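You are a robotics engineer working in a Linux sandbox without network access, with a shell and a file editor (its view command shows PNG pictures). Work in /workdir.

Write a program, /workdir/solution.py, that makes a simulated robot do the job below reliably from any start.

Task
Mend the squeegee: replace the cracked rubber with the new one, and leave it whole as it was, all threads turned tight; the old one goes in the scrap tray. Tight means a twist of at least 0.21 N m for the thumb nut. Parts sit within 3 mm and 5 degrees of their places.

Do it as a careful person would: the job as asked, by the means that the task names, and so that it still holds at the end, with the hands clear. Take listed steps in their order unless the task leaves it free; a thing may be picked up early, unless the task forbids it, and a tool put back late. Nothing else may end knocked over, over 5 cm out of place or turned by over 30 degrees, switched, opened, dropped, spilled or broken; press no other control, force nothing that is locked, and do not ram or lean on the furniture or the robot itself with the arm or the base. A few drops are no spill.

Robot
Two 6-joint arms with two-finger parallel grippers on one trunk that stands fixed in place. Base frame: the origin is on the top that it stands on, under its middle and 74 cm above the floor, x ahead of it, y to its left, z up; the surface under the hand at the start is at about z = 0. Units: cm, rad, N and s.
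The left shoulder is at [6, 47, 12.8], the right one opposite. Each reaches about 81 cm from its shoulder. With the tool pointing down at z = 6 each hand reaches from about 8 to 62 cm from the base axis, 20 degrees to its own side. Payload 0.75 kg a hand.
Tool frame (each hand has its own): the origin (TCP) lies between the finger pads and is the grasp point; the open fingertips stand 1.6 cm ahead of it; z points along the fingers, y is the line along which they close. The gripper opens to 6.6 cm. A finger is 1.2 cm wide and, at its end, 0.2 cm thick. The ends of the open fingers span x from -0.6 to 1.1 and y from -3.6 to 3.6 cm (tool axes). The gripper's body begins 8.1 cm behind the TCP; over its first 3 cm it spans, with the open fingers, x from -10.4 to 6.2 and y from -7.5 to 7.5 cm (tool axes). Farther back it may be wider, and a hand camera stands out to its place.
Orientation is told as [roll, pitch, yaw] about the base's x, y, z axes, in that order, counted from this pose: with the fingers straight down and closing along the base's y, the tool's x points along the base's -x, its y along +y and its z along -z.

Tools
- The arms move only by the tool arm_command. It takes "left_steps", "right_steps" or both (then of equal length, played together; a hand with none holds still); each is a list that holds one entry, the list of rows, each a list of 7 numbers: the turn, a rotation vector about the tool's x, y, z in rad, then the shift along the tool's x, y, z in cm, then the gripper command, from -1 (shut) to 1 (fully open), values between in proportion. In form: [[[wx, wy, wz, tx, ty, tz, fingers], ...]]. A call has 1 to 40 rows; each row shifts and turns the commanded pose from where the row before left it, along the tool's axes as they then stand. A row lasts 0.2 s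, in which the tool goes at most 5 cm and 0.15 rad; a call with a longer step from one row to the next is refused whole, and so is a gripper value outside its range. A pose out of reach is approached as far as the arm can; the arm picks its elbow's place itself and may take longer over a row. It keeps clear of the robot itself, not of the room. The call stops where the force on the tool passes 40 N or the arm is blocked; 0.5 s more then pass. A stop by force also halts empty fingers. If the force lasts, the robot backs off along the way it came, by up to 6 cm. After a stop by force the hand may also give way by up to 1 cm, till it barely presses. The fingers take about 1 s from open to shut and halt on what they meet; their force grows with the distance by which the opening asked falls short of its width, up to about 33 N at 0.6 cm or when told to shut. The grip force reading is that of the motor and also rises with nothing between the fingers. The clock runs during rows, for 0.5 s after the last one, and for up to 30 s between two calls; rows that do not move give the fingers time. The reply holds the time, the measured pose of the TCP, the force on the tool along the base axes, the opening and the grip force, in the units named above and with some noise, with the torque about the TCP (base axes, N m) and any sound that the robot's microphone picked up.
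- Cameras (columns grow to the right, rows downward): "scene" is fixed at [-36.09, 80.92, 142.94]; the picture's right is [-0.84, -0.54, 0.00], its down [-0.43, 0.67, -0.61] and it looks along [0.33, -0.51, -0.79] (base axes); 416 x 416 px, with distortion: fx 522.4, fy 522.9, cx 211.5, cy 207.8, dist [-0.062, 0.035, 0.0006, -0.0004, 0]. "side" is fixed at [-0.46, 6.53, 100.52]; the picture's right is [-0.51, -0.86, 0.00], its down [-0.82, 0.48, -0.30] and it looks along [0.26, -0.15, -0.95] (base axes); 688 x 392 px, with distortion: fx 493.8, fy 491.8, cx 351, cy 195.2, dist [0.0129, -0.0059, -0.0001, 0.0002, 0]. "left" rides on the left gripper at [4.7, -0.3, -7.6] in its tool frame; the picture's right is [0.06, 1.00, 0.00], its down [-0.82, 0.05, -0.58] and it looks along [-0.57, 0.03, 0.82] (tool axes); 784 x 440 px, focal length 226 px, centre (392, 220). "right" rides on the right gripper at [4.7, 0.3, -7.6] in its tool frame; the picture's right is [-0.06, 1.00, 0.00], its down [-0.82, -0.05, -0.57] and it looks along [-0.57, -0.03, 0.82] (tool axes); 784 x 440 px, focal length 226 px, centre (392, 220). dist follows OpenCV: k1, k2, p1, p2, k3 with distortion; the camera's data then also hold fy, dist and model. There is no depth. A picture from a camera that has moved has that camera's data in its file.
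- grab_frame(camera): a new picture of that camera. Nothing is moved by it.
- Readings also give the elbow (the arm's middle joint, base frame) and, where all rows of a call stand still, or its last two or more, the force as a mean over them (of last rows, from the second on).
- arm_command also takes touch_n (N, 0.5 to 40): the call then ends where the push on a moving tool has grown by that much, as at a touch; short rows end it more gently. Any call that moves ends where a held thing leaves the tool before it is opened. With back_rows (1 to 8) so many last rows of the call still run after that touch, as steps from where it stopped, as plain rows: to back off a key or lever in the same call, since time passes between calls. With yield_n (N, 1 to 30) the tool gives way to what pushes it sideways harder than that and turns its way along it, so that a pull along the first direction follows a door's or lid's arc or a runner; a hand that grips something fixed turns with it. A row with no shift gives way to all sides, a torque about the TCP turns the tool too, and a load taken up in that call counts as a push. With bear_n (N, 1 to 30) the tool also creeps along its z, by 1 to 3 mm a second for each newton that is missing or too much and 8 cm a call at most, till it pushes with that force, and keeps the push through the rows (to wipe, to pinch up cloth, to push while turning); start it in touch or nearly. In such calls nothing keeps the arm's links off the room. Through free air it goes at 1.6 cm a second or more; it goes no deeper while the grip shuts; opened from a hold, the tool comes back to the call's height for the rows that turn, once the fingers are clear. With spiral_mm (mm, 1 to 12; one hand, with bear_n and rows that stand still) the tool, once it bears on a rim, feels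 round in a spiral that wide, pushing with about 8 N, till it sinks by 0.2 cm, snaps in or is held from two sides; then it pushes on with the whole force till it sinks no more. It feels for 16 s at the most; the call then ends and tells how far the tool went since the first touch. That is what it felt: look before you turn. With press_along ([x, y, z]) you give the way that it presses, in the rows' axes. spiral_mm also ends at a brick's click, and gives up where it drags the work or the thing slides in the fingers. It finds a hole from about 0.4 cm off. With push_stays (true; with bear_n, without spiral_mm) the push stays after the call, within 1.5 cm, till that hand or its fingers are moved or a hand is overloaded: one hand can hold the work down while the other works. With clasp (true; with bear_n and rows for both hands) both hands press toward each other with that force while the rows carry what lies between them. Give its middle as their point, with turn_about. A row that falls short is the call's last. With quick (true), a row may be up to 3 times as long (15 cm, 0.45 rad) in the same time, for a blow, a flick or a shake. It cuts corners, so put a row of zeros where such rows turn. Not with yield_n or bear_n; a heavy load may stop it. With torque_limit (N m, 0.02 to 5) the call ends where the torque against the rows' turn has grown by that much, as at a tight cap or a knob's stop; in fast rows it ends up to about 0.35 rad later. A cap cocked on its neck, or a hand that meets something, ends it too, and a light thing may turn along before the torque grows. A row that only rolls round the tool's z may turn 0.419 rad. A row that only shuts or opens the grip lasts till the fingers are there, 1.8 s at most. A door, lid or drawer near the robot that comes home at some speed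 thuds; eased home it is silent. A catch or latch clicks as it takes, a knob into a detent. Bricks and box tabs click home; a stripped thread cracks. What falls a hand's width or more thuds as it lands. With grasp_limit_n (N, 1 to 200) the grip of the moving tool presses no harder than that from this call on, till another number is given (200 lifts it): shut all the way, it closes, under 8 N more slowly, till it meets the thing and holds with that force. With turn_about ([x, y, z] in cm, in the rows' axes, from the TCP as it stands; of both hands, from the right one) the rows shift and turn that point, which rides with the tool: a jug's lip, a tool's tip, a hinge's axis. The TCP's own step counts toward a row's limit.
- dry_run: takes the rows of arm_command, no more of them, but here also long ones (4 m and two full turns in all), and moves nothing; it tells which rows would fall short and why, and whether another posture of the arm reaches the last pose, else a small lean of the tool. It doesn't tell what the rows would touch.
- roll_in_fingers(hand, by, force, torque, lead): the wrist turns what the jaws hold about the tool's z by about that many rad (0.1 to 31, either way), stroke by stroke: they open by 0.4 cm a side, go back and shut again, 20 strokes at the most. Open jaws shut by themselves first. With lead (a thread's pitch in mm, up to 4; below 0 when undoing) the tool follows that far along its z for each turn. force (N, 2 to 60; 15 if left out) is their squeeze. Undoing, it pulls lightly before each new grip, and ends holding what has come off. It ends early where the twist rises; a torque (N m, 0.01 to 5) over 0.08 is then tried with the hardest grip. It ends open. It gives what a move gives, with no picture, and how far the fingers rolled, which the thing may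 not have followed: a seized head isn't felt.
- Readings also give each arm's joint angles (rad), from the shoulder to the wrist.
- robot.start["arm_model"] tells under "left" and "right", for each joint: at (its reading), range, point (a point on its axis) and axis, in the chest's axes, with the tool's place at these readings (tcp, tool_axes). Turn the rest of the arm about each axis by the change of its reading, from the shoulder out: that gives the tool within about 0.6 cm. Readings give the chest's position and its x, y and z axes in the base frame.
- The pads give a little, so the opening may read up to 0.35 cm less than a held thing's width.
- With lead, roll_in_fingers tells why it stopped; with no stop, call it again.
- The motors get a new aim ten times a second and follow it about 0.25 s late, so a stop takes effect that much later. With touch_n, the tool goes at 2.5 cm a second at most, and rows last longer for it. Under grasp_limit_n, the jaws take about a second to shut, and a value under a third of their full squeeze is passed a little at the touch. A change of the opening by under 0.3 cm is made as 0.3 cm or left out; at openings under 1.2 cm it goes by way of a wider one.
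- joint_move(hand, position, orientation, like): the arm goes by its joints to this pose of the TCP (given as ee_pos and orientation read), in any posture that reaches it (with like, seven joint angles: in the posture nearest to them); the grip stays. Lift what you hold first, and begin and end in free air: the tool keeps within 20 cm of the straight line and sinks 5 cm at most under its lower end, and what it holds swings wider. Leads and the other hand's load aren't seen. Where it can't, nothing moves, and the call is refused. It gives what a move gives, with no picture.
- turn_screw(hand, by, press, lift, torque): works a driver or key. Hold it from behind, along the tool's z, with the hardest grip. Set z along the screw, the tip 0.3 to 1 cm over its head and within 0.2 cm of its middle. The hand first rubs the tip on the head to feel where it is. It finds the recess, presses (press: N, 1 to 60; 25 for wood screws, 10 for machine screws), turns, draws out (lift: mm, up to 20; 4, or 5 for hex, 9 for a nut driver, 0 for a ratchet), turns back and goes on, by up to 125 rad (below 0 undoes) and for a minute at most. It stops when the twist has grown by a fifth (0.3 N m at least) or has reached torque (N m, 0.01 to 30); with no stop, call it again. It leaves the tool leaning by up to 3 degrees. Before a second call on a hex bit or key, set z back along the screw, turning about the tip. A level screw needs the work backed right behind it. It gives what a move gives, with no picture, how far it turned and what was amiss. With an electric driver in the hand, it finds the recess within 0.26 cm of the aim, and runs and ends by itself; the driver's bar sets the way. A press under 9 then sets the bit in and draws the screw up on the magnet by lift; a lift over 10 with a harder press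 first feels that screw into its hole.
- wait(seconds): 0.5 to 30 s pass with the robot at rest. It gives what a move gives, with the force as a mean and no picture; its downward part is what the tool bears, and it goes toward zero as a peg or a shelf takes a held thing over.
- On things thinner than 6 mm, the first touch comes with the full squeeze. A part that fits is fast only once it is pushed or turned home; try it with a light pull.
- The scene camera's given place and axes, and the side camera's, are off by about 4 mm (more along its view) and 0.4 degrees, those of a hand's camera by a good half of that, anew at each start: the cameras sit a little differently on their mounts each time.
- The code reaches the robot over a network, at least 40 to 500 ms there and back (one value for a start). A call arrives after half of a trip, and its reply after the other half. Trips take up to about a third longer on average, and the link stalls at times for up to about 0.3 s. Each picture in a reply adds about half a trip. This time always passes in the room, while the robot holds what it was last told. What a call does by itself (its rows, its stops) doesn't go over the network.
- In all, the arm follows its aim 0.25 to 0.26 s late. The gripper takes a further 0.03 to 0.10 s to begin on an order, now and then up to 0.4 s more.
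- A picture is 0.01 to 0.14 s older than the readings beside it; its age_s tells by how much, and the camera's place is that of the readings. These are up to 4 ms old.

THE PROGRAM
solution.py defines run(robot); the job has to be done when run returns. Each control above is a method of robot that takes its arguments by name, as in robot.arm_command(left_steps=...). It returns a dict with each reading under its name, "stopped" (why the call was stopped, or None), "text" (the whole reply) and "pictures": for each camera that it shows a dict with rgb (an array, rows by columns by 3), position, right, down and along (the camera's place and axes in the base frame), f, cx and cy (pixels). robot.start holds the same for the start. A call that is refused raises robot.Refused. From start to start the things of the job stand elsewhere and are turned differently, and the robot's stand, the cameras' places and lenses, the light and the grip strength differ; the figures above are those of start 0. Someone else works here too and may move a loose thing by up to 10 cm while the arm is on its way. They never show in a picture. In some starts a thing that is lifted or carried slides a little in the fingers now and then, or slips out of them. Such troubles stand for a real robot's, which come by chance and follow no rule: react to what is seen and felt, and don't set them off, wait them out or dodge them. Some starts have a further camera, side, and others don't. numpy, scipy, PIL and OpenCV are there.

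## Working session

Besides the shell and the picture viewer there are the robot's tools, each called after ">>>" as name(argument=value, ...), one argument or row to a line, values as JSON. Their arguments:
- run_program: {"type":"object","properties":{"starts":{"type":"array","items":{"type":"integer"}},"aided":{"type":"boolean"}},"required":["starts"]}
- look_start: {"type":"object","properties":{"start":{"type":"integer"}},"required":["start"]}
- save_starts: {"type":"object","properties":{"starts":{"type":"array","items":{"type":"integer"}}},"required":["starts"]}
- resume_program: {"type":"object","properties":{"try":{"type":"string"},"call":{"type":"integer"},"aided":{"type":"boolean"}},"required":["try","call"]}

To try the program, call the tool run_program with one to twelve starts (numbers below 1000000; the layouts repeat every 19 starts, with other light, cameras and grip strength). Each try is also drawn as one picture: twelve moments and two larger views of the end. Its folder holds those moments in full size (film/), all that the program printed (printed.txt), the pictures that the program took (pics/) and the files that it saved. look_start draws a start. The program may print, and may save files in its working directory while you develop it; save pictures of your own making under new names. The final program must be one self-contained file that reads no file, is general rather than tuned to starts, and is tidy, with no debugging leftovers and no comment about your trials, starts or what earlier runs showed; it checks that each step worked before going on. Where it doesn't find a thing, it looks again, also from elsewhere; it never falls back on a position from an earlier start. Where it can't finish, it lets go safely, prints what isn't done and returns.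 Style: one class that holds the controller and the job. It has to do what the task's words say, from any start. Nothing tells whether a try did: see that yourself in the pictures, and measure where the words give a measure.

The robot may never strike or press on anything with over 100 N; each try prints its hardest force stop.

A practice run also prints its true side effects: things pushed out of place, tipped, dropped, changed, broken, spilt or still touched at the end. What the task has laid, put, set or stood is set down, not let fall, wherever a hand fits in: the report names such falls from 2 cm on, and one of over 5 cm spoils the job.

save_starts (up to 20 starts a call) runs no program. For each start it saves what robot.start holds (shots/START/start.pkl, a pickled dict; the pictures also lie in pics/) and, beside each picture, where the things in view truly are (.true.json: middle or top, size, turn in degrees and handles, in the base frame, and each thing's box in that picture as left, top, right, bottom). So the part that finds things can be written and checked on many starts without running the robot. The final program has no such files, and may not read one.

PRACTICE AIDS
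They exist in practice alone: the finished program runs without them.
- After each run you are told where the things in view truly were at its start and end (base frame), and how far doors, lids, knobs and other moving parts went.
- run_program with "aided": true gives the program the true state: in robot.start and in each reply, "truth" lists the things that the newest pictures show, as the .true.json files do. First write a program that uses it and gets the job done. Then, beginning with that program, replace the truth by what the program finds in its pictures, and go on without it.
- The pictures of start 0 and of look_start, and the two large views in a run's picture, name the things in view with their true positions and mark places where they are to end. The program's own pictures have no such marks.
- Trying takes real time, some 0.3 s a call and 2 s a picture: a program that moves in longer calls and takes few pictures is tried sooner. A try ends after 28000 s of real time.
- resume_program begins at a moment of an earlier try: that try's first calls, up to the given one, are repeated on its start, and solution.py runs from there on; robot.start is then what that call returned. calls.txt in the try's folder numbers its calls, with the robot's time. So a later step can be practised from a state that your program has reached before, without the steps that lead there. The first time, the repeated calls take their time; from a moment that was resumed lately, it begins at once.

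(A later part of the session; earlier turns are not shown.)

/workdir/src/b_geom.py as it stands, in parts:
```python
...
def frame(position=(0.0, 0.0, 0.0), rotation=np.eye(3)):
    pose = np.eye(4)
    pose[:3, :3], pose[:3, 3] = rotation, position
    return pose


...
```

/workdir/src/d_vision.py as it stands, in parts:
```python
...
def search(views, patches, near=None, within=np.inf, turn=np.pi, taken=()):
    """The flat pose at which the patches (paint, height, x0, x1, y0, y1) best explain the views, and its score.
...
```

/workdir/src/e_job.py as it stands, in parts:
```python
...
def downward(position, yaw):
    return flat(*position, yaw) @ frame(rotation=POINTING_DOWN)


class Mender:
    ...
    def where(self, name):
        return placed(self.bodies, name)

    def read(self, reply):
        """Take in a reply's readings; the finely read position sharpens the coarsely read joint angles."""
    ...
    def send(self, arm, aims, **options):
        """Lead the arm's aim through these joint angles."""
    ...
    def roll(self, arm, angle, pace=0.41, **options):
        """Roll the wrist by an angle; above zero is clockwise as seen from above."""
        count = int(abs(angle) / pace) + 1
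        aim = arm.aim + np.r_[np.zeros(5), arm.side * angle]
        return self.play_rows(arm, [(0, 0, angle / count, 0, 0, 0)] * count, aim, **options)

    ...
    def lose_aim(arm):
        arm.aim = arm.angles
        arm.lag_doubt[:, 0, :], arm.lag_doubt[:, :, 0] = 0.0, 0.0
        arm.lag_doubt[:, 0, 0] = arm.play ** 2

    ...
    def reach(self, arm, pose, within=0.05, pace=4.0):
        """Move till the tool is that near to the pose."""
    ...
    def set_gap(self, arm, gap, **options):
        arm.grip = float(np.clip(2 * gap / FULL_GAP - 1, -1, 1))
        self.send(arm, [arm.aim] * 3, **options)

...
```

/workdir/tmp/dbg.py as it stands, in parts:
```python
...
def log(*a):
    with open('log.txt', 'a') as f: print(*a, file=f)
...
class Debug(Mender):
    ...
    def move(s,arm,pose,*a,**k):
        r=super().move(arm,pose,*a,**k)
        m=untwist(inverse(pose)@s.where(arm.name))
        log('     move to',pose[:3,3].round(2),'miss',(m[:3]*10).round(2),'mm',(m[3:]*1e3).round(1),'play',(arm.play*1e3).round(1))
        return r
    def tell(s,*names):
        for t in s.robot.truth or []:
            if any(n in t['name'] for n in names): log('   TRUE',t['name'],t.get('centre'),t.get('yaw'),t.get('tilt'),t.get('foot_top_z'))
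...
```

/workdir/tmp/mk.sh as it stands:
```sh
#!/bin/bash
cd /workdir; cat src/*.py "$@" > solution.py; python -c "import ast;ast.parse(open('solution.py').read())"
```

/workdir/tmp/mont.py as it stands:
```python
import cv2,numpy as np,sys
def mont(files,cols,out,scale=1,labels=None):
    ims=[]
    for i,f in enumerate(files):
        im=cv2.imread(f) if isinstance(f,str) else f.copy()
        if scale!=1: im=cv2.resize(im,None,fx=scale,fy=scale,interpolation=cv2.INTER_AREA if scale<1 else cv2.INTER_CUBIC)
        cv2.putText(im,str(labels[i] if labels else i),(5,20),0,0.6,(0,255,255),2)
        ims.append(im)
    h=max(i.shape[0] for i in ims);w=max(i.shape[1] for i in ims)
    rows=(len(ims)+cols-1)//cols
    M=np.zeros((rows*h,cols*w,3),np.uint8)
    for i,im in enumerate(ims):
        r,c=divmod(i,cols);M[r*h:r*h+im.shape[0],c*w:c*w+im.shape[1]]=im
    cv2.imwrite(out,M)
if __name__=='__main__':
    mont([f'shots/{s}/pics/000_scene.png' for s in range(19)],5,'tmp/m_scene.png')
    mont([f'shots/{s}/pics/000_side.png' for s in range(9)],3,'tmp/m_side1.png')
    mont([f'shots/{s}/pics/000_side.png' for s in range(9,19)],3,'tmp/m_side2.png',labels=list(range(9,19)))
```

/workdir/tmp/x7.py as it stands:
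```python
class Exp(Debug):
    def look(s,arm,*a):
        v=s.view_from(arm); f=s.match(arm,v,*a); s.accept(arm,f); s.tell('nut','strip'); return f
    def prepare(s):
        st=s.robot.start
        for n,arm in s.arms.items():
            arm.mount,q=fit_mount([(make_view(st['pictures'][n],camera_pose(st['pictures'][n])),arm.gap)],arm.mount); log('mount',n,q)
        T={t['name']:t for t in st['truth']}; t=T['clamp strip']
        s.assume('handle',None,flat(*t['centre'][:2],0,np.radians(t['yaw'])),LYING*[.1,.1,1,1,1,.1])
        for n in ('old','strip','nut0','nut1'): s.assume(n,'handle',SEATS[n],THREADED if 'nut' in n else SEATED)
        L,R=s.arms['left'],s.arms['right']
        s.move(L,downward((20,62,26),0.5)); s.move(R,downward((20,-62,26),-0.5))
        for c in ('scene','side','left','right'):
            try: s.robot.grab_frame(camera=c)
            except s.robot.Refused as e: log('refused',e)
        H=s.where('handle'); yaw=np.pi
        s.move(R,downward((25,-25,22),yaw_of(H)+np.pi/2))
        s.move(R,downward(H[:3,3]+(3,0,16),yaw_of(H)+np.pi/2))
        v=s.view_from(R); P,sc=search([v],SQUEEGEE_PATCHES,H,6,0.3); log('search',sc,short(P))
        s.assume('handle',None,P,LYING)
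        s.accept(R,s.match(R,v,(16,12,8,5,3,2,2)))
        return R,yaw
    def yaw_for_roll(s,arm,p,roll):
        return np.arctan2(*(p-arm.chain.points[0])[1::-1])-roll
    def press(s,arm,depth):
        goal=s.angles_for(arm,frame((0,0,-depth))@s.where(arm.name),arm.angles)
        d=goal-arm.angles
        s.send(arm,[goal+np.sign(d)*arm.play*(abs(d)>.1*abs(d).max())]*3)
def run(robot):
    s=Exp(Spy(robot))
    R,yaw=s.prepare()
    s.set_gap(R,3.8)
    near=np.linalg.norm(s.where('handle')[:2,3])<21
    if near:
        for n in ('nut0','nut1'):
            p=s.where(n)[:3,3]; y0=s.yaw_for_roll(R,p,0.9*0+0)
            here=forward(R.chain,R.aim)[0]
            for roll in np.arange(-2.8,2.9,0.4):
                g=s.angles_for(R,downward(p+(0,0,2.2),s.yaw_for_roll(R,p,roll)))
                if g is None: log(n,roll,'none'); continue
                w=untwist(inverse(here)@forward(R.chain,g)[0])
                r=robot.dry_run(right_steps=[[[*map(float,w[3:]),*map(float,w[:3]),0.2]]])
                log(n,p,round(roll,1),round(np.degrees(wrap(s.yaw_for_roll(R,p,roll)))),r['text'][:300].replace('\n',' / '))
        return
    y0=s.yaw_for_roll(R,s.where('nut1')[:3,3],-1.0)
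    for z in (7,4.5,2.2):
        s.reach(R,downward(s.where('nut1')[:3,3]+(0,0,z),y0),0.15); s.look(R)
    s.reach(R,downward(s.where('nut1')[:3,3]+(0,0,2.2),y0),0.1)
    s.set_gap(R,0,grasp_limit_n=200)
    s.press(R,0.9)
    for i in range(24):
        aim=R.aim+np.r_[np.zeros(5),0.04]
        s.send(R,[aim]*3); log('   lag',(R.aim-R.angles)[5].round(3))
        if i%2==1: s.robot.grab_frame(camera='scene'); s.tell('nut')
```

>>> run_program(
  starts=[0,7,3,12,9,14],
  aided=true,
)

```text
start 0: the program ran to its end; ended at 81 s after 57 calls; force stops 0; side effects: sq nut1 is still touched; picture: runs/011_start0/film.png
truly, at the start (base frame, cm): squeegee handle middle [28.7, -7.6, 2.2], turned -112.0 degrees; new rubber middle [24.9, -29.3, 0.5], turned -131.0 degrees; clamp strip middle [25.7, -6.5, 2.2], turned -112.0 degrees; thumb nut middle [27.5, -1.8, 3.3], turned -112.0 degrees; thumb nut middle [23.8, -11.1, 3.3], turned -112.0 degrees; cracked rubber middle [24.4, -5.9, 1.4], turned -112.0 degrees; scrap top [32.6, 21.9, 0.4], turned -79.0 degrees; scrap tray middle [32.6, 21.9, 1.3], turned -79.0 degrees; squeegee leaflet middle [54.8, -5.0, 13.3], turned -85.0 degrees
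truly, at the end (base frame, cm): squeegee handle middle [28.9, -7.4, 2.2], turned -112.0 degrees; new rubber middle [24.9, -29.3, 0.5], turned -131.0 degrees; clamp strip middle [25.8, -6.2, 2.2], turned -112.0 degrees; thumb nut middle [27.7, -1.6, 3.3], turned -112.0 degrees; thumb nut middle [24.0, -10.8, 3.3], turned -168.0 degrees; cracked rubber middle [24.6, -5.7, 1.3], turned -112.0 degrees; scrap top [32.6, 21.9, 0.4], turned -79.0 degrees; squeegee leaflet middle [54.8, -5.0, 13.3], turned -85.0 degrees; scrap tray middle [32.6, 21.9, 1.3], turned -79.0 degrees

start 7: the program ran to its end; ended at 33 s after 40 calls; force stops 0; side effects: none; picture: runs/011_start7/film.png
truly, at the start (base frame, cm): squeegee handle middle [14.8, -4.0, 2.2], turned -101.0 degrees; new rubber middle [16.3, -24.1, 0.5], turned -29.0 degrees; clamp strip middle [11.7, -3.4, 2.2], turned -101.0 degrees; thumb nut middle [12.6, 1.5, 3.3], turned -101.0 degrees; thumb nut middle [10.7, -8.3, 3.3], turned -101.0 degrees; cracked rubber middle [10.3, -3.1, 1.4], turned -101.0 degrees; scrap top [22.1, 22.0, 0.4], turned -76.0 degrees; squeegee leaflet middle [49.3, -7.2, 13.3], turned -89.0 degrees; scrap tray middle [22.1, 22.0, 1.3], turned -76.0 degrees
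truly, at the end (base frame, cm): squeegee handle middle [14.8, -4.0, 2.2], turned -101.0 degrees; new rubber middle [16.3, -24.1, 0.5], turned -29.0 degrees; clamp strip middle [11.7, -3.4, 2.2], turned -101.0 degrees; thumb nut middle [12.6, 1.5, 3.3], turned -101.0 degrees; thumb nut middle [10.7, -8.3, 3.3], turned -101.0 degrees; cracked rubber middle [10.3, -3.1, 1.4], turned -101.0 degrees; scrap top [22.1, 22.0, 0.4], turned -76.0 degrees; scrap tray middle [22.1, 22.0, 1.3], turned -76.0 degrees; squeegee leaflet middle [49.3, -7.2, 13.3], turned -89.0 degrees

start 3: the program ran to its end; ended at 81 s after 64 calls; force stops 0; side effects: sq strip is still touched; sq nut1 is still touched; picture: runs/011_start3/film.png
truly, at the start (base frame, cm): squeegee handle middle [11.9, -18.2, 2.2], turned -83.0 degrees; new rubber middle [30.6, -6.8, 0.5], turned -164.0 degrees; clamp strip middle [8.7, -18.5, 2.2], turned -83.0 degrees; thumb nut middle [8.1, -13.6, 3.3], turned -83.0 degrees; thumb nut middle [9.2, -23.5, 3.3], turned -83.0 degrees; cracked rubber middle [7.3, -18.7, 1.4], turned -83.0 degrees; scrap top [15.4, 17.4, 0.4], turned -81.0 degrees; lid middle [57.0, 79.0, 8.1], turned -80.0 degrees; empty brown ink tub middle [57.0, 79.0, 4.1], turned -80.0 degrees; scrap tray middle [15.4, 17.4, 1.3], turned -81.0 degrees
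truly, at the end (base frame, cm): squeegee handle middle [12.0, -17.9, 2.2], turned -83.0 degrees; new rubber middle [30.6, -6.8, 0.5], turned -164.0 degrees; clamp strip middle [8.7, -18.3, 2.2], turned -83.0 degrees; thumb nut middle [8.2, -13.3, 3.3], turned -83.0 degrees; thumb nut middle [9.3, -23.3, 3.3], turned -134.0 degrees; cracked rubber middle [7.3, -18.5, 1.3], turned -83.0 degrees; scrap top [15.4, 17.4, 0.4], turned -81.0 degrees; scrap tray middle [15.4, 17.4, 1.3], turned -81.0 degrees; lid middle [57.0, 79.0, 8.1], turned -80.0 degrees

start 12: the program ran to its end; ended at 71 s after 59 calls; force stops 0; side effects: sq nut1 is still touched; picture: runs/011_start12/film.png
truly, at the start (base frame, cm): squeegee handle middle [35.6, -19.6, 2.2], turned -125.0 degrees; new rubber middle [22.5, -41.4, 0.5], turned -58.0 degrees; clamp strip middle [32.9, -17.8, 2.2], turned -125.0 degrees; thumb nut middle [35.8, -13.7, 3.3], turned -125.0 degrees; thumb nut middle [30.1, -21.9, 3.3], turned -125.0 degrees; cracked rubber middle [31.8, -17.0, 1.4], turned -125.0 degrees; scrap top [29.3, 21.7, 0.4], turned -102.0 degrees; scrap tray middle [29.3, 21.7, 1.3], turned -102.0 degrees; squeegee leaflet middle [61.6, -18.9, 13.3], turned -82.0 degrees
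truly, at the end (base frame, cm): squeegee handle middle [35.7, -19.6, 2.2], turned -125.0 degrees; new rubber middle [22.5, -41.4, 0.5], turned -58.0 degrees; clamp strip middle [33.1, -17.7, 2.2], turned -125.0 degrees; thumb nut middle [35.9, -13.6, 3.3], turned -125.0 degrees; thumb nut middle [30.2, -21.8, 3.3], turned 178.0 degrees; cracked rubber middle [31.9, -16.9, 1.3], turned -125.0 degrees; scrap top [29.3, 21.7, 0.4], turned -102.0 degrees; squeegee leaflet middle [61.6, -18.9, 13.3], turned -82.0 degrees; scrap tray middle [29.3, 21.7, 1.3], turned -102.0 degrees

start 9: the program ran to its end; ended at 70 s after 56 calls; force stops 0; side effects: sq nut1 is still touched; picture: runs/011_start9/film.png
truly, at the start (base frame, cm): squeegee handle middle [22.7, -9.4, 2.2], turned -86.0 degrees; new rubber middle [39.5, -5.2, 0.5], turned 129.0 degrees; clamp strip middle [19.5, -9.6, 2.2], turned -86.0 degrees; thumb nut middle [19.2, -4.6, 3.3], turned -86.0 degrees; thumb nut middle [19.8, -14.6, 3.3], turned -86.0 degrees; cracked rubber middle [18.1, -9.7, 1.4], turned -86.0 degrees; scrap top [29.7, 16.9, 0.4], turned 153.0 degrees; scrap tray middle [29.7, 16.9, 1.3], turned 153.0 degrees; squeegee leaflet middle [63.2, 18.4, 13.3], turned -94.0 degrees
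truly, at the end (base frame, cm): squeegee handle middle [22.8, -9.3, 2.2], turned -86.0 degrees; new rubber middle [39.5, -5.2, 0.5], turned 129.0 degrees; clamp strip middle [19.5, -9.5, 2.2], turned -86.0 degrees; thumb nut middle [19.2, -4.5, 3.3], turned -86.0 degrees; thumb nut middle [19.8, -14.5, 3.3], turned -133.0 degrees; cracked rubber middle [18.1, -9.6, 1.3], turned -86.0 degrees; scrap top [29.7, 16.9, 0.4], turned 153.0 degrees; scrap tray middle [29.7, 16.9, 1.3], turned 153.0 degrees

start 14: the program ran to its end; ended at 30 s after 40 calls; force stops 0; side effects: none; picture: runs/011_start14/film.png
truly, at the start (base frame, cm): squeegee handle middle [16.1, 5.1, 2.2], turned -68.0 degrees; new rubber middle [29.3, -34.0, 0.5], turned 52.0 degrees; clamp strip middle [13.1, 3.8, 2.2], turned -68.0 degrees; thumb nut middle [11.2, 8.5, 3.3], turned -68.0 degrees; thumb nut middle [15.0, -0.8, 3.3], turned -68.0 degrees; cracked rubber middle [11.8, 3.3, 1.4], turned -68.0 degrees; scrap top [32.6, 30.3, 0.4], turned -101.0 degrees; squeegee leaflet middle [52.9, -7.1, 13.3], turned -80.0 degrees; scrap tray middle [32.6, 30.3, 1.3], turned -101.0 degrees
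truly, at the end (base frame, cm): squeegee handle middle [16.1, 5.1, 2.2], turned -68.0 degrees; new rubber middle [29.3, -34.0, 0.5], turned 52.0 degrees; clamp strip middle [13.1, 3.8, 2.2], turned -68.0 degrees; thumb nut middle [11.2, 8.5, 3.3], turned -68.0 degrees; thumb nut middle [15.0, -0.8, 3.3], turned -68.0 degrees; cracked rubber middle [11.8, 3.3, 1.4], turned -68.0 degrees; scrap top [32.6, 30.3, 0.4], turned -101.0 degrees; scrap tray middle [32.6, 30.3, 1.3], turned -101.0 degrees; squeegee leaflet middle [52.9, -7.1, 13.3], turned -80.0 degrees
```

```bash
cd /workdir; cat > tmp/tq.py <<'E'
import re,sys
for d in sys.argv[1:]:
    L=open(d+'/log.txt').read().split('\n'); out=[]
    for i,l in enumerate(L):
        m=re.search(r'q6 (\S+) F \[.*, (\S+)\] T \[.*, (\S+)\] gap',l)
        if m and i+1<len(L) and 'lag' in L[i+1]: out.append(f'{m[3]}/{float(m[2]):.0f}'+(l[l.rfind('['):] if not l.endswith('[]') else ''))
    print(d,' '.join(out))
E
python tmp/tq.py runs/011_start{0,3,12,9}; grep "^nut" runs/011_start7/log.txt | cut -c1-260;  grep "^nut" runs/011_start14/log.txt | cut -c1-200; grep -h STOP runs/011*/log.txt | cut -c1-400
```

```text
runs/011_start0 0.08/19 0.07/18 0.08/19 0.09/19 0.02/16 -0.01/18 0.09/21 0.02/16 0.09/14 -0.05/15 0.04/14 0.06/18 0.0/16 0.02/12 0.01/11 0.02/16 0.12/17 0.02/18 0.06/14 0.03/14 0.06/14 0.04/14 0.09/13 0.11/17
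runs/011_start3 -0.03/24 -0.02/24 -0.04/25 -0.01/23 -0.03/23 0.07/21 -0.02/20 0.06/16 0.01/18 0.05/17 0.05/17 0.01/19 0.05/13 0.09/17 -0.01/24 0.08/18 0.0/17 0.0/18 -0.01/21 0.02/18 -0.01/18 0.11/20 0.11/13 0.13/13
runs/011_start12 0.03/17 0.17/20 0.11/19 0.21/22 0.01/21 0.15/22 0.16/21 0.01/15 0.07/20 0.14/15 0.09/15 0.01/15 0.01/15 0.14/15 0.16/16 0.05/16 0.14/16 0.18/15 0.17/16 0.21/16 0.04/15 0.18/16 0.13/17 0.17/16
runs/011_start9 0.08/20 0.09/20 0.07/20 0.03/21 0.03/16 0.04/17 0.09/16 0.04/19 0.01/18 0.06/16 -0.02/15 0.03/18 0.0/14 0.01/16 0.04/19 0.0/17 -0.01/17 0.0/20 0.04/16 0.03/21 0.03/18 0.02/17 0.04/16 0.02/17
nut0 [13.208  0.928  2.556] -2.8 -118 right hand would fall short: row 1 (row 1: joint 6 at its end (1 is at the shoulder); short by 2.6 cm and 0.419 rad; another posture of the arm reaches the last pose)
nut0 [13.208  0.928  2.556] -2.4 -141 right hand would fall short: row 1 (row 1: joint 6 at its end (1 is at the shoulder); short by 4.3 cm and 0.82 rad; another posture of the arm reaches the last pose)
nut0 [13.208  0.928  2.556] -2.0 -164 right hand would fall short: row 1 (row 1: joint 6 at its end (1 is at the shoulder); short by 5.4 cm and 1.222 rad; another posture of the arm reaches the last pose)
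nut0 [13.208  0.928  2.556] -1.6 173 right hand would fall short: row 1 (row 1: joint 6 at its end (1 is at the shoulder); short by 6.3 cm and 1.606 rad; another posture of the arm reaches the last pose)
nut0 [13.208  0.928  2.556] -1.2 150 every row is in reach
nut0 [13.208  0.928  2.556] -0.8 127 every row is in reach
nut0 [13.208  0.928  2.556] -0.4 104 every row is in reach
nut0 [13.208  0.928  2.556] -0.0 81 every row is in reach
nut0 [13.208  0.928  2.556] 0.4 59 every row is in reach
nut0 [13.208  0.928  2.556] 0.8 36 every row is in reach
nut0 [13.208  0.928  2.556] 1.2 13 every row is in reach
nut0 [13.208  0.928  2.556] 1.6 -10 every row is in reach
nut0 [13.208  0.928  2.556] 2.0 -33 every row is in reach
nut0 [13.208  0.928  2.556] 2.4 -56 every row is in reach
nut0 [13.208  0.928  2.556] 2.8 -79 every row is in reach
nut1 [11.218 -8.869  2.574] -2.8 -117 right hand would fall short: row 1 (row 1: joint 6 at its end (1 is at the shoulder); short by 2.8 cm and 0.401 rad; another posture of the arm reaches the last pose)
nut1 [11.218 -8.869  2.574] -2.4 -140 right hand would fall short: row 1 (row 1: joint 6 at its end (1 is at the shoulder); short by 4.6 cm and 0.82 rad; another posture of the arm reaches the last pose)
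nut1 [11.218 -8.869  2.574] -2.0 -163 right hand would fall short: row 1 (row 1: joint 6 at its end (1 is at the shoulder); short by 5.8 cm and 1.204 rad; another posture of the arm reaches the last pose)
nut1 [11.218 -8.869  2.574] -1.6 174 right hand would fall short: row 1 (row 1: joint 6 at its end (1 is at the shoulder); short by 6.7 cm and 1.606 rad; another posture of the arm reaches the last pose)
nut1 [11.218 -8.869  2.574] -1.2 151 every row is in reach
nut1 [11.218 -8.869  2.574] -0.8 128 every row is in reach
nut1 [11.218 -8.869  2.574] -0.4 105 every row is in reach
nut1 [11.218 -8.869  2.574] -0.0 82 every row is in reach
nut1 [11.218 -8.869  2.574] 0.4 59 every row is in reach
nut1 [11.218 -8.869  2.574] 0.8 36 every row is in reach
nut1 [11.218 -8.869  2.574] 1.2 13 every row is in reach
nut1 [11.218 -8.869  2.574] 1.6 -9 every row is in reach
nut1 [11.218 -8.869  2.574] 2.0 -32 every row is in reach
nut1 [11.218 -8.869  2.574] 2.4 -55 every row is in reach
nut1 [11.218 -8.869  2.574] 2.8 -78 every row is in reach
nut0 [12.524  8.27   2.581] -2.8 -116 right hand would fall short: row 1 (row 1: joint 6 at its end (1 is at the shoulder); short by 2.3 cm and 0.419 rad; another posture of the arm reaches the last p
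nut0 [12.524  8.27   2.581] -2.4 -139 right hand would fall short: row 1 (row 1: joint 6 at its end (1 is at the shoulder); short by 3.8 cm and 0.803 rad; another posture of the arm reaches the last p
nut0 [12.524  8.27   2.581] -2.0 -162 every row is in reach
nut0 [12.524  8.27   2.581] -1.6 175 every row is in reach
nut0 [12.524  8.27   2.581] -1.2 152 every row is in reach
nut0 [12.524  8.27   2.581] -0.8 129 every row is in reach
nut0 [12.524  8.27   2.581] -0.4 106 every row is in reach
nut0 [12.524  8.27   2.581] -0.0 83 every row is in reach
nut0 [12.524  8.27   2.581] 0.4 60 every row is in reach
nut0 [12.524  8.27   2.581] 0.8 37 every row is in reach
nut0 [12.524  8.27   2.581] 1.2 15 every row is in reach
nut0 [12.524  8.27   2.581] 1.6 -8 every row is in reach
nut0 [12.524  8.27   2.581] 2.0 -31 every row is in reach
nut0 [12.524  8.27   2.581] 2.4 -54 every row is in reach
nut0 [12.524  8.27   2.581] 2.8 -77 every row is in reach
nut1 [15.781 -1.18   2.564] -2.8 -122 right hand would fall short: row 1 (row 1: joint 6 at its end (1 is at the shoulder); short by 2.1 cm and 0.436 rad; another posture of the arm reaches the last p
nut1 [15.781 -1.18   2.564] -2.4 -145 right hand would fall short: row 1 (row 1: joint 6 at its end (1 is at the shoulder); short by 3.5 cm and 0.82 rad; another posture of the arm reaches the last po
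nut1 [15.781 -1.18   2.564] -2.0 -167 every row is in reach
nut1 [15.781 -1.18   2.564] -1.6 170 every row is in reach
nut1 [15.781 -1.18   2.564] -1.2 147 every row is in reach
nut1 [15.781 -1.18   2.564] -0.8 124 every row is in reach
nut1 [15.781 -1.18   2.564] -0.4 101 every row is in reach
nut1 [15.781 -1.18   2.564] -0.0 78 every row is in reach
nut1 [15.781 -1.18   2.564] 0.4 55 every row is in reach
nut1 [15.781 -1.18   2.564] 0.8 32 every row is in reach
nut1 [15.781 -1.18   2.564] 1.2 9 every row is in reach
nut1 [15.781 -1.18   2.564] 1.6 -14 every row is in reach
nut1 [15.781 -1.18   2.564] 2.0 -37 every row is in reach
nut1 [15.781 -1.18   2.564] 2.4 -60 every row is in reach
nut1 [15.781 -1.18   2.564] 2.8 -82 every row is in reach
```

```bash
cd /workdir; python - <<'E'
t=open('tmp/x7.py').read()
i=t.index('    near=np.linalg')
t=t[:i]+'''    y0=s.yaw_for_roll(R,s.where('nut1')[:3,3],-2.0)
    for z in (7,4.5,2.3):
        s.reach(R,downward(s.where('nut1')[:3,3]+(0,0,z),y0),0.15); s.look(R)
    s.reach(R,downward(s.where('nut1')[:3,3]+(0,0,2.3),y0),0.1)
    s.set_gap(R,0,grasp_limit_n=200)
    s.press(R,0.3)
    s.roll(R,0.8,0.2)
    high=0
    for i in range(70):
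        aim=R.aim+np.r_[np.zeros(5),0.05]
        s.send(R,[aim]*2); log('   lag',(R.aim-R.angles)[5].round(3))
        if i%3==2: s.robot.grab_frame(camera='scene'); s.tell('nut')
        if s.robot.last['right_ft_torque'][2]>0.28 or high:
            high+=1
            if high==1: s.press(R,1.0)
        if high>22: break
'''
t=t.replace("""        for c in ('scene','side','left','right'):
            try: s.robot.grab_frame(camera=c)
            except s.robot.Refused as e: log('refused',e)
""","")
open('tmp/x8.py','w').write(t)
E
tmp/mk.sh tmp/dbg.py tmp/x8.py; python - <<'E'
import sys; sys.path.insert(0,'/workdir/tmp')
from mont import mont
import glob
fs=[]
for s in (0,7,3,12,9,14):
    p=sorted(glob.glob(f'/workdir/runs/011_start{s}/pics/*.png'))
    print([x.split('/')[-1] for x in p][:10])
E
```

```text
['000_left.png', '000_right.png', '000_scene.png', '000_side.png', '004_scene.png', '005_side.png', '006_left.png', '007_right.png', '011_right.png', '017_right.png']
['000_left.png', '000_right.png', '000_scene.png', '000_side.png', '004_scene.png', '005_side.png', '006_left.png', '007_right.png', '011_right.png']
['000_left.png', '000_right.png', '000_scene.png', '000_side.png', '004_scene.png', '005_side.png', '006_left.png', '007_right.png', '011_right.png', '020_right.png']
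['000_left.png', '000_right.png', '000_scene.png', '000_side.png', '004_scene.png', '005_side.png', '006_left.png', '007_right.png', '011_right.png', '016_right.png']
['000_left.png', '000_right.png', '000_scene.png', '000_side.png', '004_scene.png', '005_side.png', '006_left.png', '007_right.png', '011_right.png', '016_right.png']
['000_left.png', '000_right.png', '000_scene.png', '000_side.png', '004_scene.png', '005_side.png', '006_left.png', '007_right.png', '011_right.png']
```

>>> run_program(
  starts=[0,12,9,13],
  aided=true,
)

```text
start 0: the program ran to its end; ended at 88 s after 61 calls; force stops 0; side effects: sq nut1 is still touched; picture: runs/012_start0/film.png
truly, at the start (base frame, cm): squeegee handle middle [28.7, -7.6, 2.2], turned -112.0 degrees; new rubber middle [24.9, -29.3, 0.5], turned -131.0 degrees; clamp strip middle [25.7, -6.5, 2.2], turned -112.0 degrees; thumb nut middle [27.5, -1.8, 3.3], turned -112.0 degrees; thumb nut middle [23.8, -11.1, 3.3], turned -112.0 degrees; cracked rubber middle [24.4, -5.9, 1.4], turned -112.0 degrees; scrap top [32.6, 21.9, 0.4], turned -79.0 degrees; scrap tray middle [32.6, 21.9, 1.3], turned -79.0 degrees; squeegee leaflet middle [54.8, -5.0, 13.3], turned -85.0 degrees
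truly, at the end (base frame, cm): squeegee handle middle [29.2, -7.3, 2.2], turned -114.0 degrees; new rubber middle [24.9, -29.3, 0.5], turned -131.0 degrees; clamp strip middle [26.2, -6.0, 2.2], turned -114.0 degrees; thumb nut middle [28.2, -1.4, 3.3], turned -114.0 degrees; thumb nut middle [24.1, -10.5, 3.3], turned 152.0 degrees; cracked rubber middle [24.9, -5.4, 1.3], turned -114.0 degrees; scrap top [32.6, 21.9, 0.4], turned -79.0 degrees; squeegee leaflet middle [54.8, -5.0, 13.3], turned -85.0 degrees; scrap tray middle [32.6, 21.9, 1.3], turned -79.0 degrees

start 12: the program ran to its end; ended at 79 s after 63 calls; force stops 0; side effects: sq nut1 is still touched; picture: runs/012_start12/film.png
truly, at the start (base frame, cm): squeegee handle middle [35.6, -19.6, 2.2], turned -125.0 degrees; new rubber middle [22.5, -41.4, 0.5], turned -58.0 degrees; clamp strip middle [32.9, -17.8, 2.2], turned -125.0 degrees; thumb nut middle [35.8, -13.7, 3.3], turned -125.0 degrees; thumb nut middle [30.1, -21.9, 3.3], turned -125.0 degrees; cracked rubber middle [31.8, -17.0, 1.4], turned -125.0 degrees; scrap top [29.3, 21.7, 0.4], turned -102.0 degrees; scrap tray middle [29.3, 21.7, 1.3], turned -102.0 degrees; squeegee leaflet middle [61.6, -18.9, 13.3], turned -82.0 degrees
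truly, at the end (base frame, cm): squeegee handle middle [36.1, -19.6, 2.2], turned -128.0 degrees; new rubber middle [22.5, -41.4, 0.5], turned -58.0 degrees; clamp strip middle [33.5, -17.6, 2.2], turned -128.0 degrees; thumb nut middle [36.6, -13.6, 3.3], turned -128.0 degrees; thumb nut middle [30.5, -21.5, 3.3], turned 139.0 degrees; cracked rubber middle [32.4, -16.7, 1.3], turned -128.0 degrees; scrap top [29.3, 21.7, 0.4], turned -102.0 degrees; squeegee leaflet middle [61.6, -18.9, 13.3], turned -82.0 degrees; scrap tray middle [29.3, 21.7, 1.3], turned -102.0 degrees

start 9: the program ran to its end; ended at 81 s after 63 calls; force stops 0; side effects: sq nut1 is still touched; picture: runs/012_start9/film.png
truly, at the start (base frame, cm): squeegee handle middle [22.7, -9.4, 2.2], turned -86.0 degrees; new rubber middle [39.5, -5.2, 0.5], turned 129.0 degrees; clamp strip middle [19.5, -9.6, 2.2], turned -86.0 degrees; thumb nut middle [19.2, -4.6, 3.3], turned -86.0 degrees; thumb nut middle [19.8, -14.6, 3.3], turned -86.0 degrees; cracked rubber middle [18.1, -9.7, 1.4], turned -86.0 degrees; scrap top [29.7, 16.9, 0.4], turned 153.0 degrees; scrap tray middle [29.7, 16.9, 1.3], turned 153.0 degrees; squeegee leaflet middle [63.2, 18.4, 13.3], turned -94.0 degrees
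truly, at the end (base frame, cm): squeegee handle middle [23.1, -9.3, 2.2], turned -89.0 degrees; new rubber middle [39.5, -5.2, 0.5], turned 129.0 degrees; clamp strip middle [19.9, -9.3, 2.2], turned -89.0 degrees; thumb nut middle [19.8, -4.3, 3.3], turned -89.0 degrees; thumb nut middle [19.9, -14.3, 3.3], turned -179.0 degrees; cracked rubber middle [18.5, -9.3, 1.3], turned -89.0 degrees; scrap top [29.7, 16.9, 0.4], turned 153.0 degrees; scrap tray middle [29.7, 16.9, 1.3], turned 153.0 degrees

start 13: the program ran to its end; ended at 71 s after 61 calls; force stops 0; side effects: sq strip is still touched; sq nut1 is still touched; picture: runs/012_start13/film.png
truly, at the start (base frame, cm): squeegee handle middle [21.4, -16.3, 2.2], turned -99.0 degrees; new rubber middle [26.6, -36.1, 0.5], turned -142.0 degrees; clamp strip middle [18.1, -15.8, 2.2], turned -99.0 degrees; thumb nut middle [18.9, -10.9, 3.3], turned -99.0 degrees; thumb nut middle [17.4, -20.8, 3.3], turned -99.0 degrees; cracked rubber middle [16.8, -15.6, 1.4], turned -99.0 degrees; scrap top [22.6, 8.9, 0.4], turned -106.0 degrees; squeegee leaflet middle [54.7, -23.7, 13.3], turned -101.0 degrees; lid middle [62.0, 74.0, 8.1], turned -80.0 degrees; empty brown ink tub middle [62.0, 74.0, 4.1], turned -80.0 degrees
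truly, at the end (base frame, cm): squeegee handle middle [21.6, -16.0, 2.2], turned -101.0 degrees; new rubber middle [26.6, -36.1, 0.5], turned -142.0 degrees; clamp strip middle [18.5, -15.4, 2.2], turned -101.0 degrees; thumb nut middle [19.4, -10.5, 3.3], turned -101.0 degrees; thumb nut middle [17.5, -20.3, 3.3], turned 159.0 degrees; cracked rubber middle [17.1, -15.1, 1.3], turned -101.0 degrees; scrap top [22.6, 8.9, 0.4], turned -106.0 degrees; scrap tray middle [22.6, 8.9, 1.3], turned -106.0 degrees; squeegee leaflet middle [54.7, -23.7, 13.3], turned -101.0 degrees; peg holder middle [28.5, 98.0, 1.5], turned -90.0 degrees
```

```bash
cd /workdir; cat > tmp/tq.py <<'E'
import re,sys
for d in sys.argv[1:]:
    L=open(d+'/log.txt').read().split('\n'); out=[]; y=[]
    for i,l in enumerate(L):
        m=re.search(r'pos \[.*?, .*?, (\S+)\] q6 (\S+) F \[.*, (\S+)\] T \[.*, (\S+)\] gap (\S+)',l)
        if m and i+1<len(L) and 'lag' in L[i+1]: out.append(f'{m[4]}({float(L[i+1].split()[-1])*1e3:.0f})/{float(m[3]):.0f}'+(l[l.rfind('['):] if not l.endswith('[]') else '')); z=m[1]; g=m[5]
        if 'grab scene' in l:
            a=[float(re.search(r'\] (\S+) ',L[i+k])[1]) for k in (1,2)]
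            out.append(f'  rel {(a[0]-a[1])%360} h {a[0]} z {z} gap {g}\n')
    print(d,'\n',' '.join(out))
E
python tmp/tq.py runs/012_start{0,12,9,13}; grep "move to" runs/012_start13/log.txt | tail -3;  grep -A6 "fit00[34]" runs/012_start13/log.txt
```

```text
runs/012_start0 
 0.05(9)/14 0.07(12)/14 0.15(6)/11   rel 54.0 h -112.0 z 4.79 gap 2.52
 0.11(12)/16 0.13(8)/16 0.16(16)/15   rel 62.0 h -112.0 z 4.79 gap 2.52
 0.19(21)/15 0.22(24)/14 0.35(27)/11   rel 70.0 h -112.0 z 4.79 gap 2.52
 0.06(11)/26 0.02(7)/25 0.13(15)/22   rel 79.0 h -112.0 z 4.64 gap 2.48
 0.21(23)/21 0.31(31)/21 0.36(36)/20   rel 87.0 h -112.0 z 4.68 gap 2.52
 0.43(39)/19 0.55(44)/18 0.47(39)/18   rel 90.0 h -112.0 z 4.6 gap 2.55
 0.51(41)/19 0.52(38)/18 0.48(32)/16   rel 91.0 h -113.0 z 4.46 gap 2.62
 0.58(40)/20 0.49(36)/15 0.47(41)/17   rel 93.0 h -113.0 z 4.44 gap 2.66
 0.41(30)/20 0.2(17)/20 0.14(13)/18   rel 93.0 h -114.0 z 4.35 gap 2.59
 0.05(14)/17 0.17(15)/16 0.2(15)/17   rel 94.0 h -114.0 z 4.35 gap 2.48
 0.29(23)/16
runs/012_start12 
 0.07(4)/16 0.08(1)/15 0.17(13)/14   rel 55.0 h -125.0 z 4.99 gap 2.51
 0.27(19)/13 0.28(24)/13 0.22(18)/16   rel 64.0 h -125.0 z 4.99 gap 2.51
 0.26(18)/14 0.37(24)/16 0.09(3)/28   rel 73.0 h -125.0 z 4.82 gap 2.51
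 0.07(4)/26 0.23(19)/22 0.2(13)/21   rel 81.0 h -125.0 z 4.73 gap 2.51
 0.38(21)/24 0.38(24)/23 0.44(34)/21   rel 89.0 h -125.0 z 4.71 gap 2.51
 0.62(46)/18 0.62(50)/17 0.63(46)/16   rel 90.0 h -126.0 z 4.62 gap 2.59
 0.65(47)/18 0.6(45)/16 0.57(48)/17   rel 91.0 h -127.0 z 4.59 gap 2.65
 0.56(40)/19 0.57(38)/19 0.54(41)/18   rel 93.0 h -127.0 z 4.55 gap 2.67
 0.26(17)/17 0.12(12)/18 0.2(20)/18   rel 93.0 h -127.0 z 4.51 gap 2.57
 0.11(12)/19 0.19(12)/18 0.36(30)/20   rel 93.0 h -128.0 z 4.48 gap 2.48

runs/012_start9 
 0.03(9)/15 0.08(10)/14 0.12(15)/10   rel 53.0 h -86.0 z 4.71 gap 2.68
 0.23(23)/10 0.21(14)/9 0.1(15)/9   rel 56.0 h -86.0 z 4.67 gap 2.66
 0.08(14)/10 -0.04(1)/12 0.01(2)/8   rel 56.0 h -86.0 z 4.62 gap 2.52
 0.14(14)/7 0.31(27)/8 -0.03(9)/25   rel 57.0 h -87.0 z 4.48 gap 2.5
 0.02(8)/24 0.04(6)/24 0.05(8)/23   rel 65.0 h -87.0 z 4.44 gap 2.5
 0.03(11)/24 0.04(12)/24 0.04(10)/20   rel 74.0 h -87.0 z 4.38 gap 2.5
 0.16(18)/18 0.29(26)/15 0.23(27)/20   rel 79.0 h -87.0 z 4.34 gap 2.52
 0.39(25)/17 0.59(44)/15 0.57(43)/16   rel 83.0 h -88.0 z 4.32 gap 2.54
 0.53(37)/16 0.61(42)/15 0.5(45)/19   rel 85.0 h -88.0 z 4.23 gap 2.64
 0.45(34)/17 0.52(42)/18 0.47(43)/18   rel 87.0 h -89.0 z 4.15 gap 2.66
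 0.39(32)/18 0.4(29)/19 0.17(11)/16   rel 90.0 h -89.0 z 4.17 gap 2.64

runs/012_start13 
 0.12(10)/12 0.17(15)/11 0.12(14)/11   rel 54.0 h -99.0 z 4.87 gap 2.62
 0.2(19)/12 0.24(16)/12 0.3(24)/11   rel 62.0 h -99.0 z 4.86 gap 2.62
 0.17(9)/27 0.16(13)/28 0.17(11)/26   rel 78.0 h -99.0 z 4.56 gap 2.51
 0.26(12)/21 0.22(13)/26 0.21(11)/26   rel 86.0 h -99.0 z 4.54 gap 2.51
 0.4(33)/23 0.48(41)/19 0.59(46)/19   rel 91.0 h -99.0 z 4.5 gap 2.55
 0.68(50)/19 0.63(51)/20 0.67(52)/19   rel 93.0 h -100.0 z 4.41 gap 2.58
 0.67(52)/19 0.64(46)/20 0.55(40)/17   rel 94.0 h -101.0 z 4.4 gap 2.66
 0.49(34)/18 0.54(32)/24 0.5(40)/19   rel 97.0 h -101.0 z 4.37 gap 2.7
 0.27(15)/20 0.21(20)/22 0.22(14)/18   rel 98.0 h -101.0 z 4.26 gap 2.58
 0.19(17)/28
     move to [ 16.94 -20.54   4.94] miss [-0.61  0.56  1.18] mm [-5.8 -2.9 -4.2] play [ 2.4 12.4  7.5  5.   4.9  1.5]
     move to [ 16.94 -20.54   4.94] miss [ 1.06 -0.8   0.49] mm [4.5 2.1 3.9] play [ 2.1 13.2  7.5  5.   3.   1.5]
     move to [ 16.94 -20.54   4.94] miss [ 0.2  -0.04  0.06] mm [-1.3  2.7  2. ] play [ 1.8 13.3  7.5  5.   3.   2.4]
   fit003 {'handle': '58/63', 'old': '59/117', 'strip': '89/91', 'nut0': '55/71', 'nut1': '69/72'} toolstep [-0.009 -0.002 -0.014 -0.     0.001 -0.001]
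        handle None [17.89, -15.6, -0.0, -0.0, 0.0, -100.5]
        old handle [-0.01, -1.4, 0.89, 0.04, -0.03, 0.09]
        strip handle [-0.01, 0.0, 1.81, -0.13, -0.1, 0.1]
        nut0 handle [-4.99, -0.0, 2.63, -0.01, 0.02, -0.0]
        nut1 handle [5.0, 0.0, 2.64, -0.02, -0.01, -0.0]
   TRUE clamp strip [18.1, -15.8, 2.2] -99.0 0 [1.8, 2.6]
--
   fit004 {'handle': '59/60', 'old': '60/108', 'strip': '74/78', 'nut0': '58/71', 'nut1': '71/72'} toolstep [-0.035  0.017 -0.02  -0.001  0.002 -0.002]
        handle None [17.85, -15.62, -0.0, -0.0, 0.0, -100.47]
        old handle [-0.02, -1.41, 0.87, 0.11, -0.02, 0.08]
        strip handle [-0.01, 0.0, 1.81, -0.18, -0.13, 0.13]
        nut0 handle [-4.99, -0.0, 2.63, -0.03, 0.02, -0.0]
        nut1 handle [5.0, 0.0, 2.64, -0.02, -0.0, -0.0]
   TRUE clamp strip [18.1, -15.8, 2.2] -99.0 0 [1.8, 2.6]
```

```bash
cd /workdir; python - <<'E'
t=open('tmp/x8.py').read()
i=t.index("    y0=s.yaw_for_roll(R,s.where('nut1')[:3,3],-2.0)")
t=t[:i]+'''    def grab(n,roll):
        y0=s.yaw_for_roll(R,s.where(n)[:3,3],roll)
        s.reach(R,downward(s.where(n)[:3,3]+(0,0,2.2),y0),0.15); s.look(R)
        s.reach(R,downward(s.where(n)[:3,3]+(0,0,2.2),y0),0.1)
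        s.set_gap(R,0,grasp_limit_n=200)
    def steps(n,d,stop=9):
        for i in range(n):
            aim=R.aim+np.r_[np.zeros(5),d]
            s.send(R,[aim]*2); log('   lag',(R.aim-R.angles)[5].round(3))
            done=abs(s.robot.last['right_ft_torque'][2])>stop
            if i%3==2 or done: s.robot.grab_frame(camera='scene'); s.tell('nut')
            if done: break
    def let_go():
        s.send(R,[R.angles]*2); s.set_gap(R,3.8); s.look(R)
    y0=s.yaw_for_roll(R,s.where('nut1')[:3,3],-1.0)
    for z in (7,4.5):
        s.reach(R,downward(s.where('nut1')[:3,3]+(0,0,z),y0),0.15); s.look(R)
    grab('nut1',-1.0); log('NO PRESS'); steps(18,0.05); let_go()
    grab('nut1',-1.0); log('PRESS'); s.press(R,0.9); steps(40,0.05,0.55); let_go()
    s.robot.wait(seconds=1.0)
    grab('nut1',1.0); log('UNDO'); steps(9,-0.05); let_go()
    grab('nut1',1.0); log('UNDO pressed'); s.press(R,0.3); steps(21,-0.05); let_go()
    s.move(R,frame((0,0,3))@s.where('right'))
    y0=s.yaw_for_roll(R,s.where('nut0')[:3,3],0)
    for z in (5,2.2,2.2):
        s.reach(R,downward(s.where('nut0')[:3,3]+(0,0,z),y0),0.15); s.look(R)
    r=s.robot.roll_in_fingers(hand='right',by=3.0,torque=0.3,lead=1.25); s.read(r); s.lose_aim(R)
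    s.robot.grab_frame(camera='scene'); s.tell('nut')
    s.move(R,frame((0,0,5))@s.where('right'))
'''
open('tmp/x9.py','w').write(t)
E
tmp/mk.sh tmp/dbg.py tmp/x9.py
```

```text
(no output)
```

>>> run_program(
  starts=[0,12,9],
  aided=true,
)

```text
start 0: the program ran to its end; ended at 256 s after 158 calls; force stops 0; side effects: none; picture: runs/013_start0/film.png
truly, at the start (base frame, cm): squeegee handle middle [28.7, -7.6, 2.2], turned -112.0 degrees; new rubber middle [24.9, -29.3, 0.5], turned -131.0 degrees; clamp strip middle [25.7, -6.5, 2.2], turned -112.0 degrees; thumb nut middle [27.5, -1.8, 3.3], turned -112.0 degrees; thumb nut middle [23.8, -11.1, 3.3], turned -112.0 degrees; cracked rubber middle [24.4, -5.9, 1.4], turned -112.0 degrees; scrap top [32.6, 21.9, 0.4], turned -79.0 degrees; scrap tray middle [32.6, 21.9, 1.3], turned -79.0 degrees; squeegee leaflet middle [54.8, -5.0, 13.3], turned -85.0 degrees
truly, at the end (base frame, cm): squeegee handle middle [22.3, -0.4, 2.2], turned 132.0 degrees; new rubber middle [24.9, -29.3, 0.5], turned -131.0 degrees; clamp strip middle [24.7, 1.7, 2.2], turned 132.0 degrees; thumb nut middle [28.0, -2.0, 3.3], turned 97.0 degrees; thumb nut middle [21.3, 5.4, 3.3], turned 60.0 degrees; cracked rubber middle [25.7, 2.7, 1.3], turned 132.0 degrees; scrap top [32.6, 21.9, 0.4], turned -79.0 degrees; scrap tray middle [32.6, 21.9, 1.3], turned -79.0 degrees; squeegee leaflet middle [54.8, -5.0, 13.3], turned -85.0 degrees

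start 12: the program ran to its end; ended at 182 s after 159 calls; force stops 0; side effects: none; picture: runs/013_start12/film.png
truly, at the start (base frame, cm): squeegee handle middle [35.6, -19.6, 2.2], turned -125.0 degrees; new rubber middle [22.5, -41.4, 0.5], turned -58.0 degrees; clamp strip middle [32.9, -17.8, 2.2], turned -125.0 degrees; thumb nut middle [35.8, -13.7, 3.3], turned -125.0 degrees; thumb nut middle [30.1, -21.9, 3.3], turned -125.0 degrees; cracked rubber middle [31.8, -17.0, 1.4], turned -125.0 degrees; scrap top [29.3, 21.7, 0.4], turned -102.0 degrees; scrap tray middle [29.3, 21.7, 1.3], turned -102.0 degrees; squeegee leaflet middle [61.6, -18.9, 13.3], turned -82.0 degrees
truly, at the end (base frame, cm): squeegee handle middle [36.3, -22.3, 2.2], turned -147.0 degrees; new rubber middle [22.5, -41.4, 0.5], turned -58.0 degrees; clamp strip middle [34.5, -19.6, 2.2], turned -147.0 degrees; thumb nut middle [38.7, -16.9, 3.3], turned -153.0 degrees; thumb nut middle [30.3, -22.3, 3.3], turned 158.0 degrees; cracked rubber middle [33.8, -18.4, 1.3], turned -147.0 degrees; scrap top [29.3, 21.7, 0.4], turned -102.0 degrees; squeegee leaflet middle [61.6, -18.9, 13.3], turned -82.0 degrees; scrap tray middle [29.3, 21.7, 1.3], turned -102.0 degrees

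start 9: the program ran to its end; ended at 208 s after 164 calls; force stops 0; side effects: none; picture: runs/013_start9/film.png
truly, at the start (base frame, cm): squeegee handle middle [22.7, -9.4, 2.2], turned -86.0 degrees; new rubber middle [39.5, -5.2, 0.5], turned 129.0 degrees; clamp strip middle [19.5, -9.6, 2.2], turned -86.0 degrees; thumb nut middle [19.2, -4.6, 3.3], turned -86.0 degrees; thumb nut middle [19.8, -14.6, 3.3], turned -86.0 degrees; cracked rubber middle [18.1, -9.7, 1.4], turned -86.0 degrees; scrap top [29.7, 16.9, 0.4], turned 153.0 degrees; scrap tray middle [29.7, 16.9, 1.3], turned 153.0 degrees; squeegee leaflet middle [63.2, 18.4, 13.3], turned -94.0 degrees
truly, at the end (base frame, cm): squeegee handle middle [14.1, -3.9, 2.2], turned 143.0 degrees; new rubber middle [39.5, -5.2, 0.5], turned 129.0 degrees; clamp strip middle [16.0, -1.3, 2.2], turned 143.0 degrees; thumb nut middle [20.0, -4.4, 3.3], turned 125.0 degrees; thumb nut middle [12.0, 1.7, 3.3], turned 95.0 degrees; cracked rubber middle [16.9, -0.2, 1.3], turned 143.0 degrees; scrap top [29.7, 16.9, 0.4], turned 153.0 degrees; scrap tray middle [29.7, 16.9, 1.3], turned 153.0 degrees
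```

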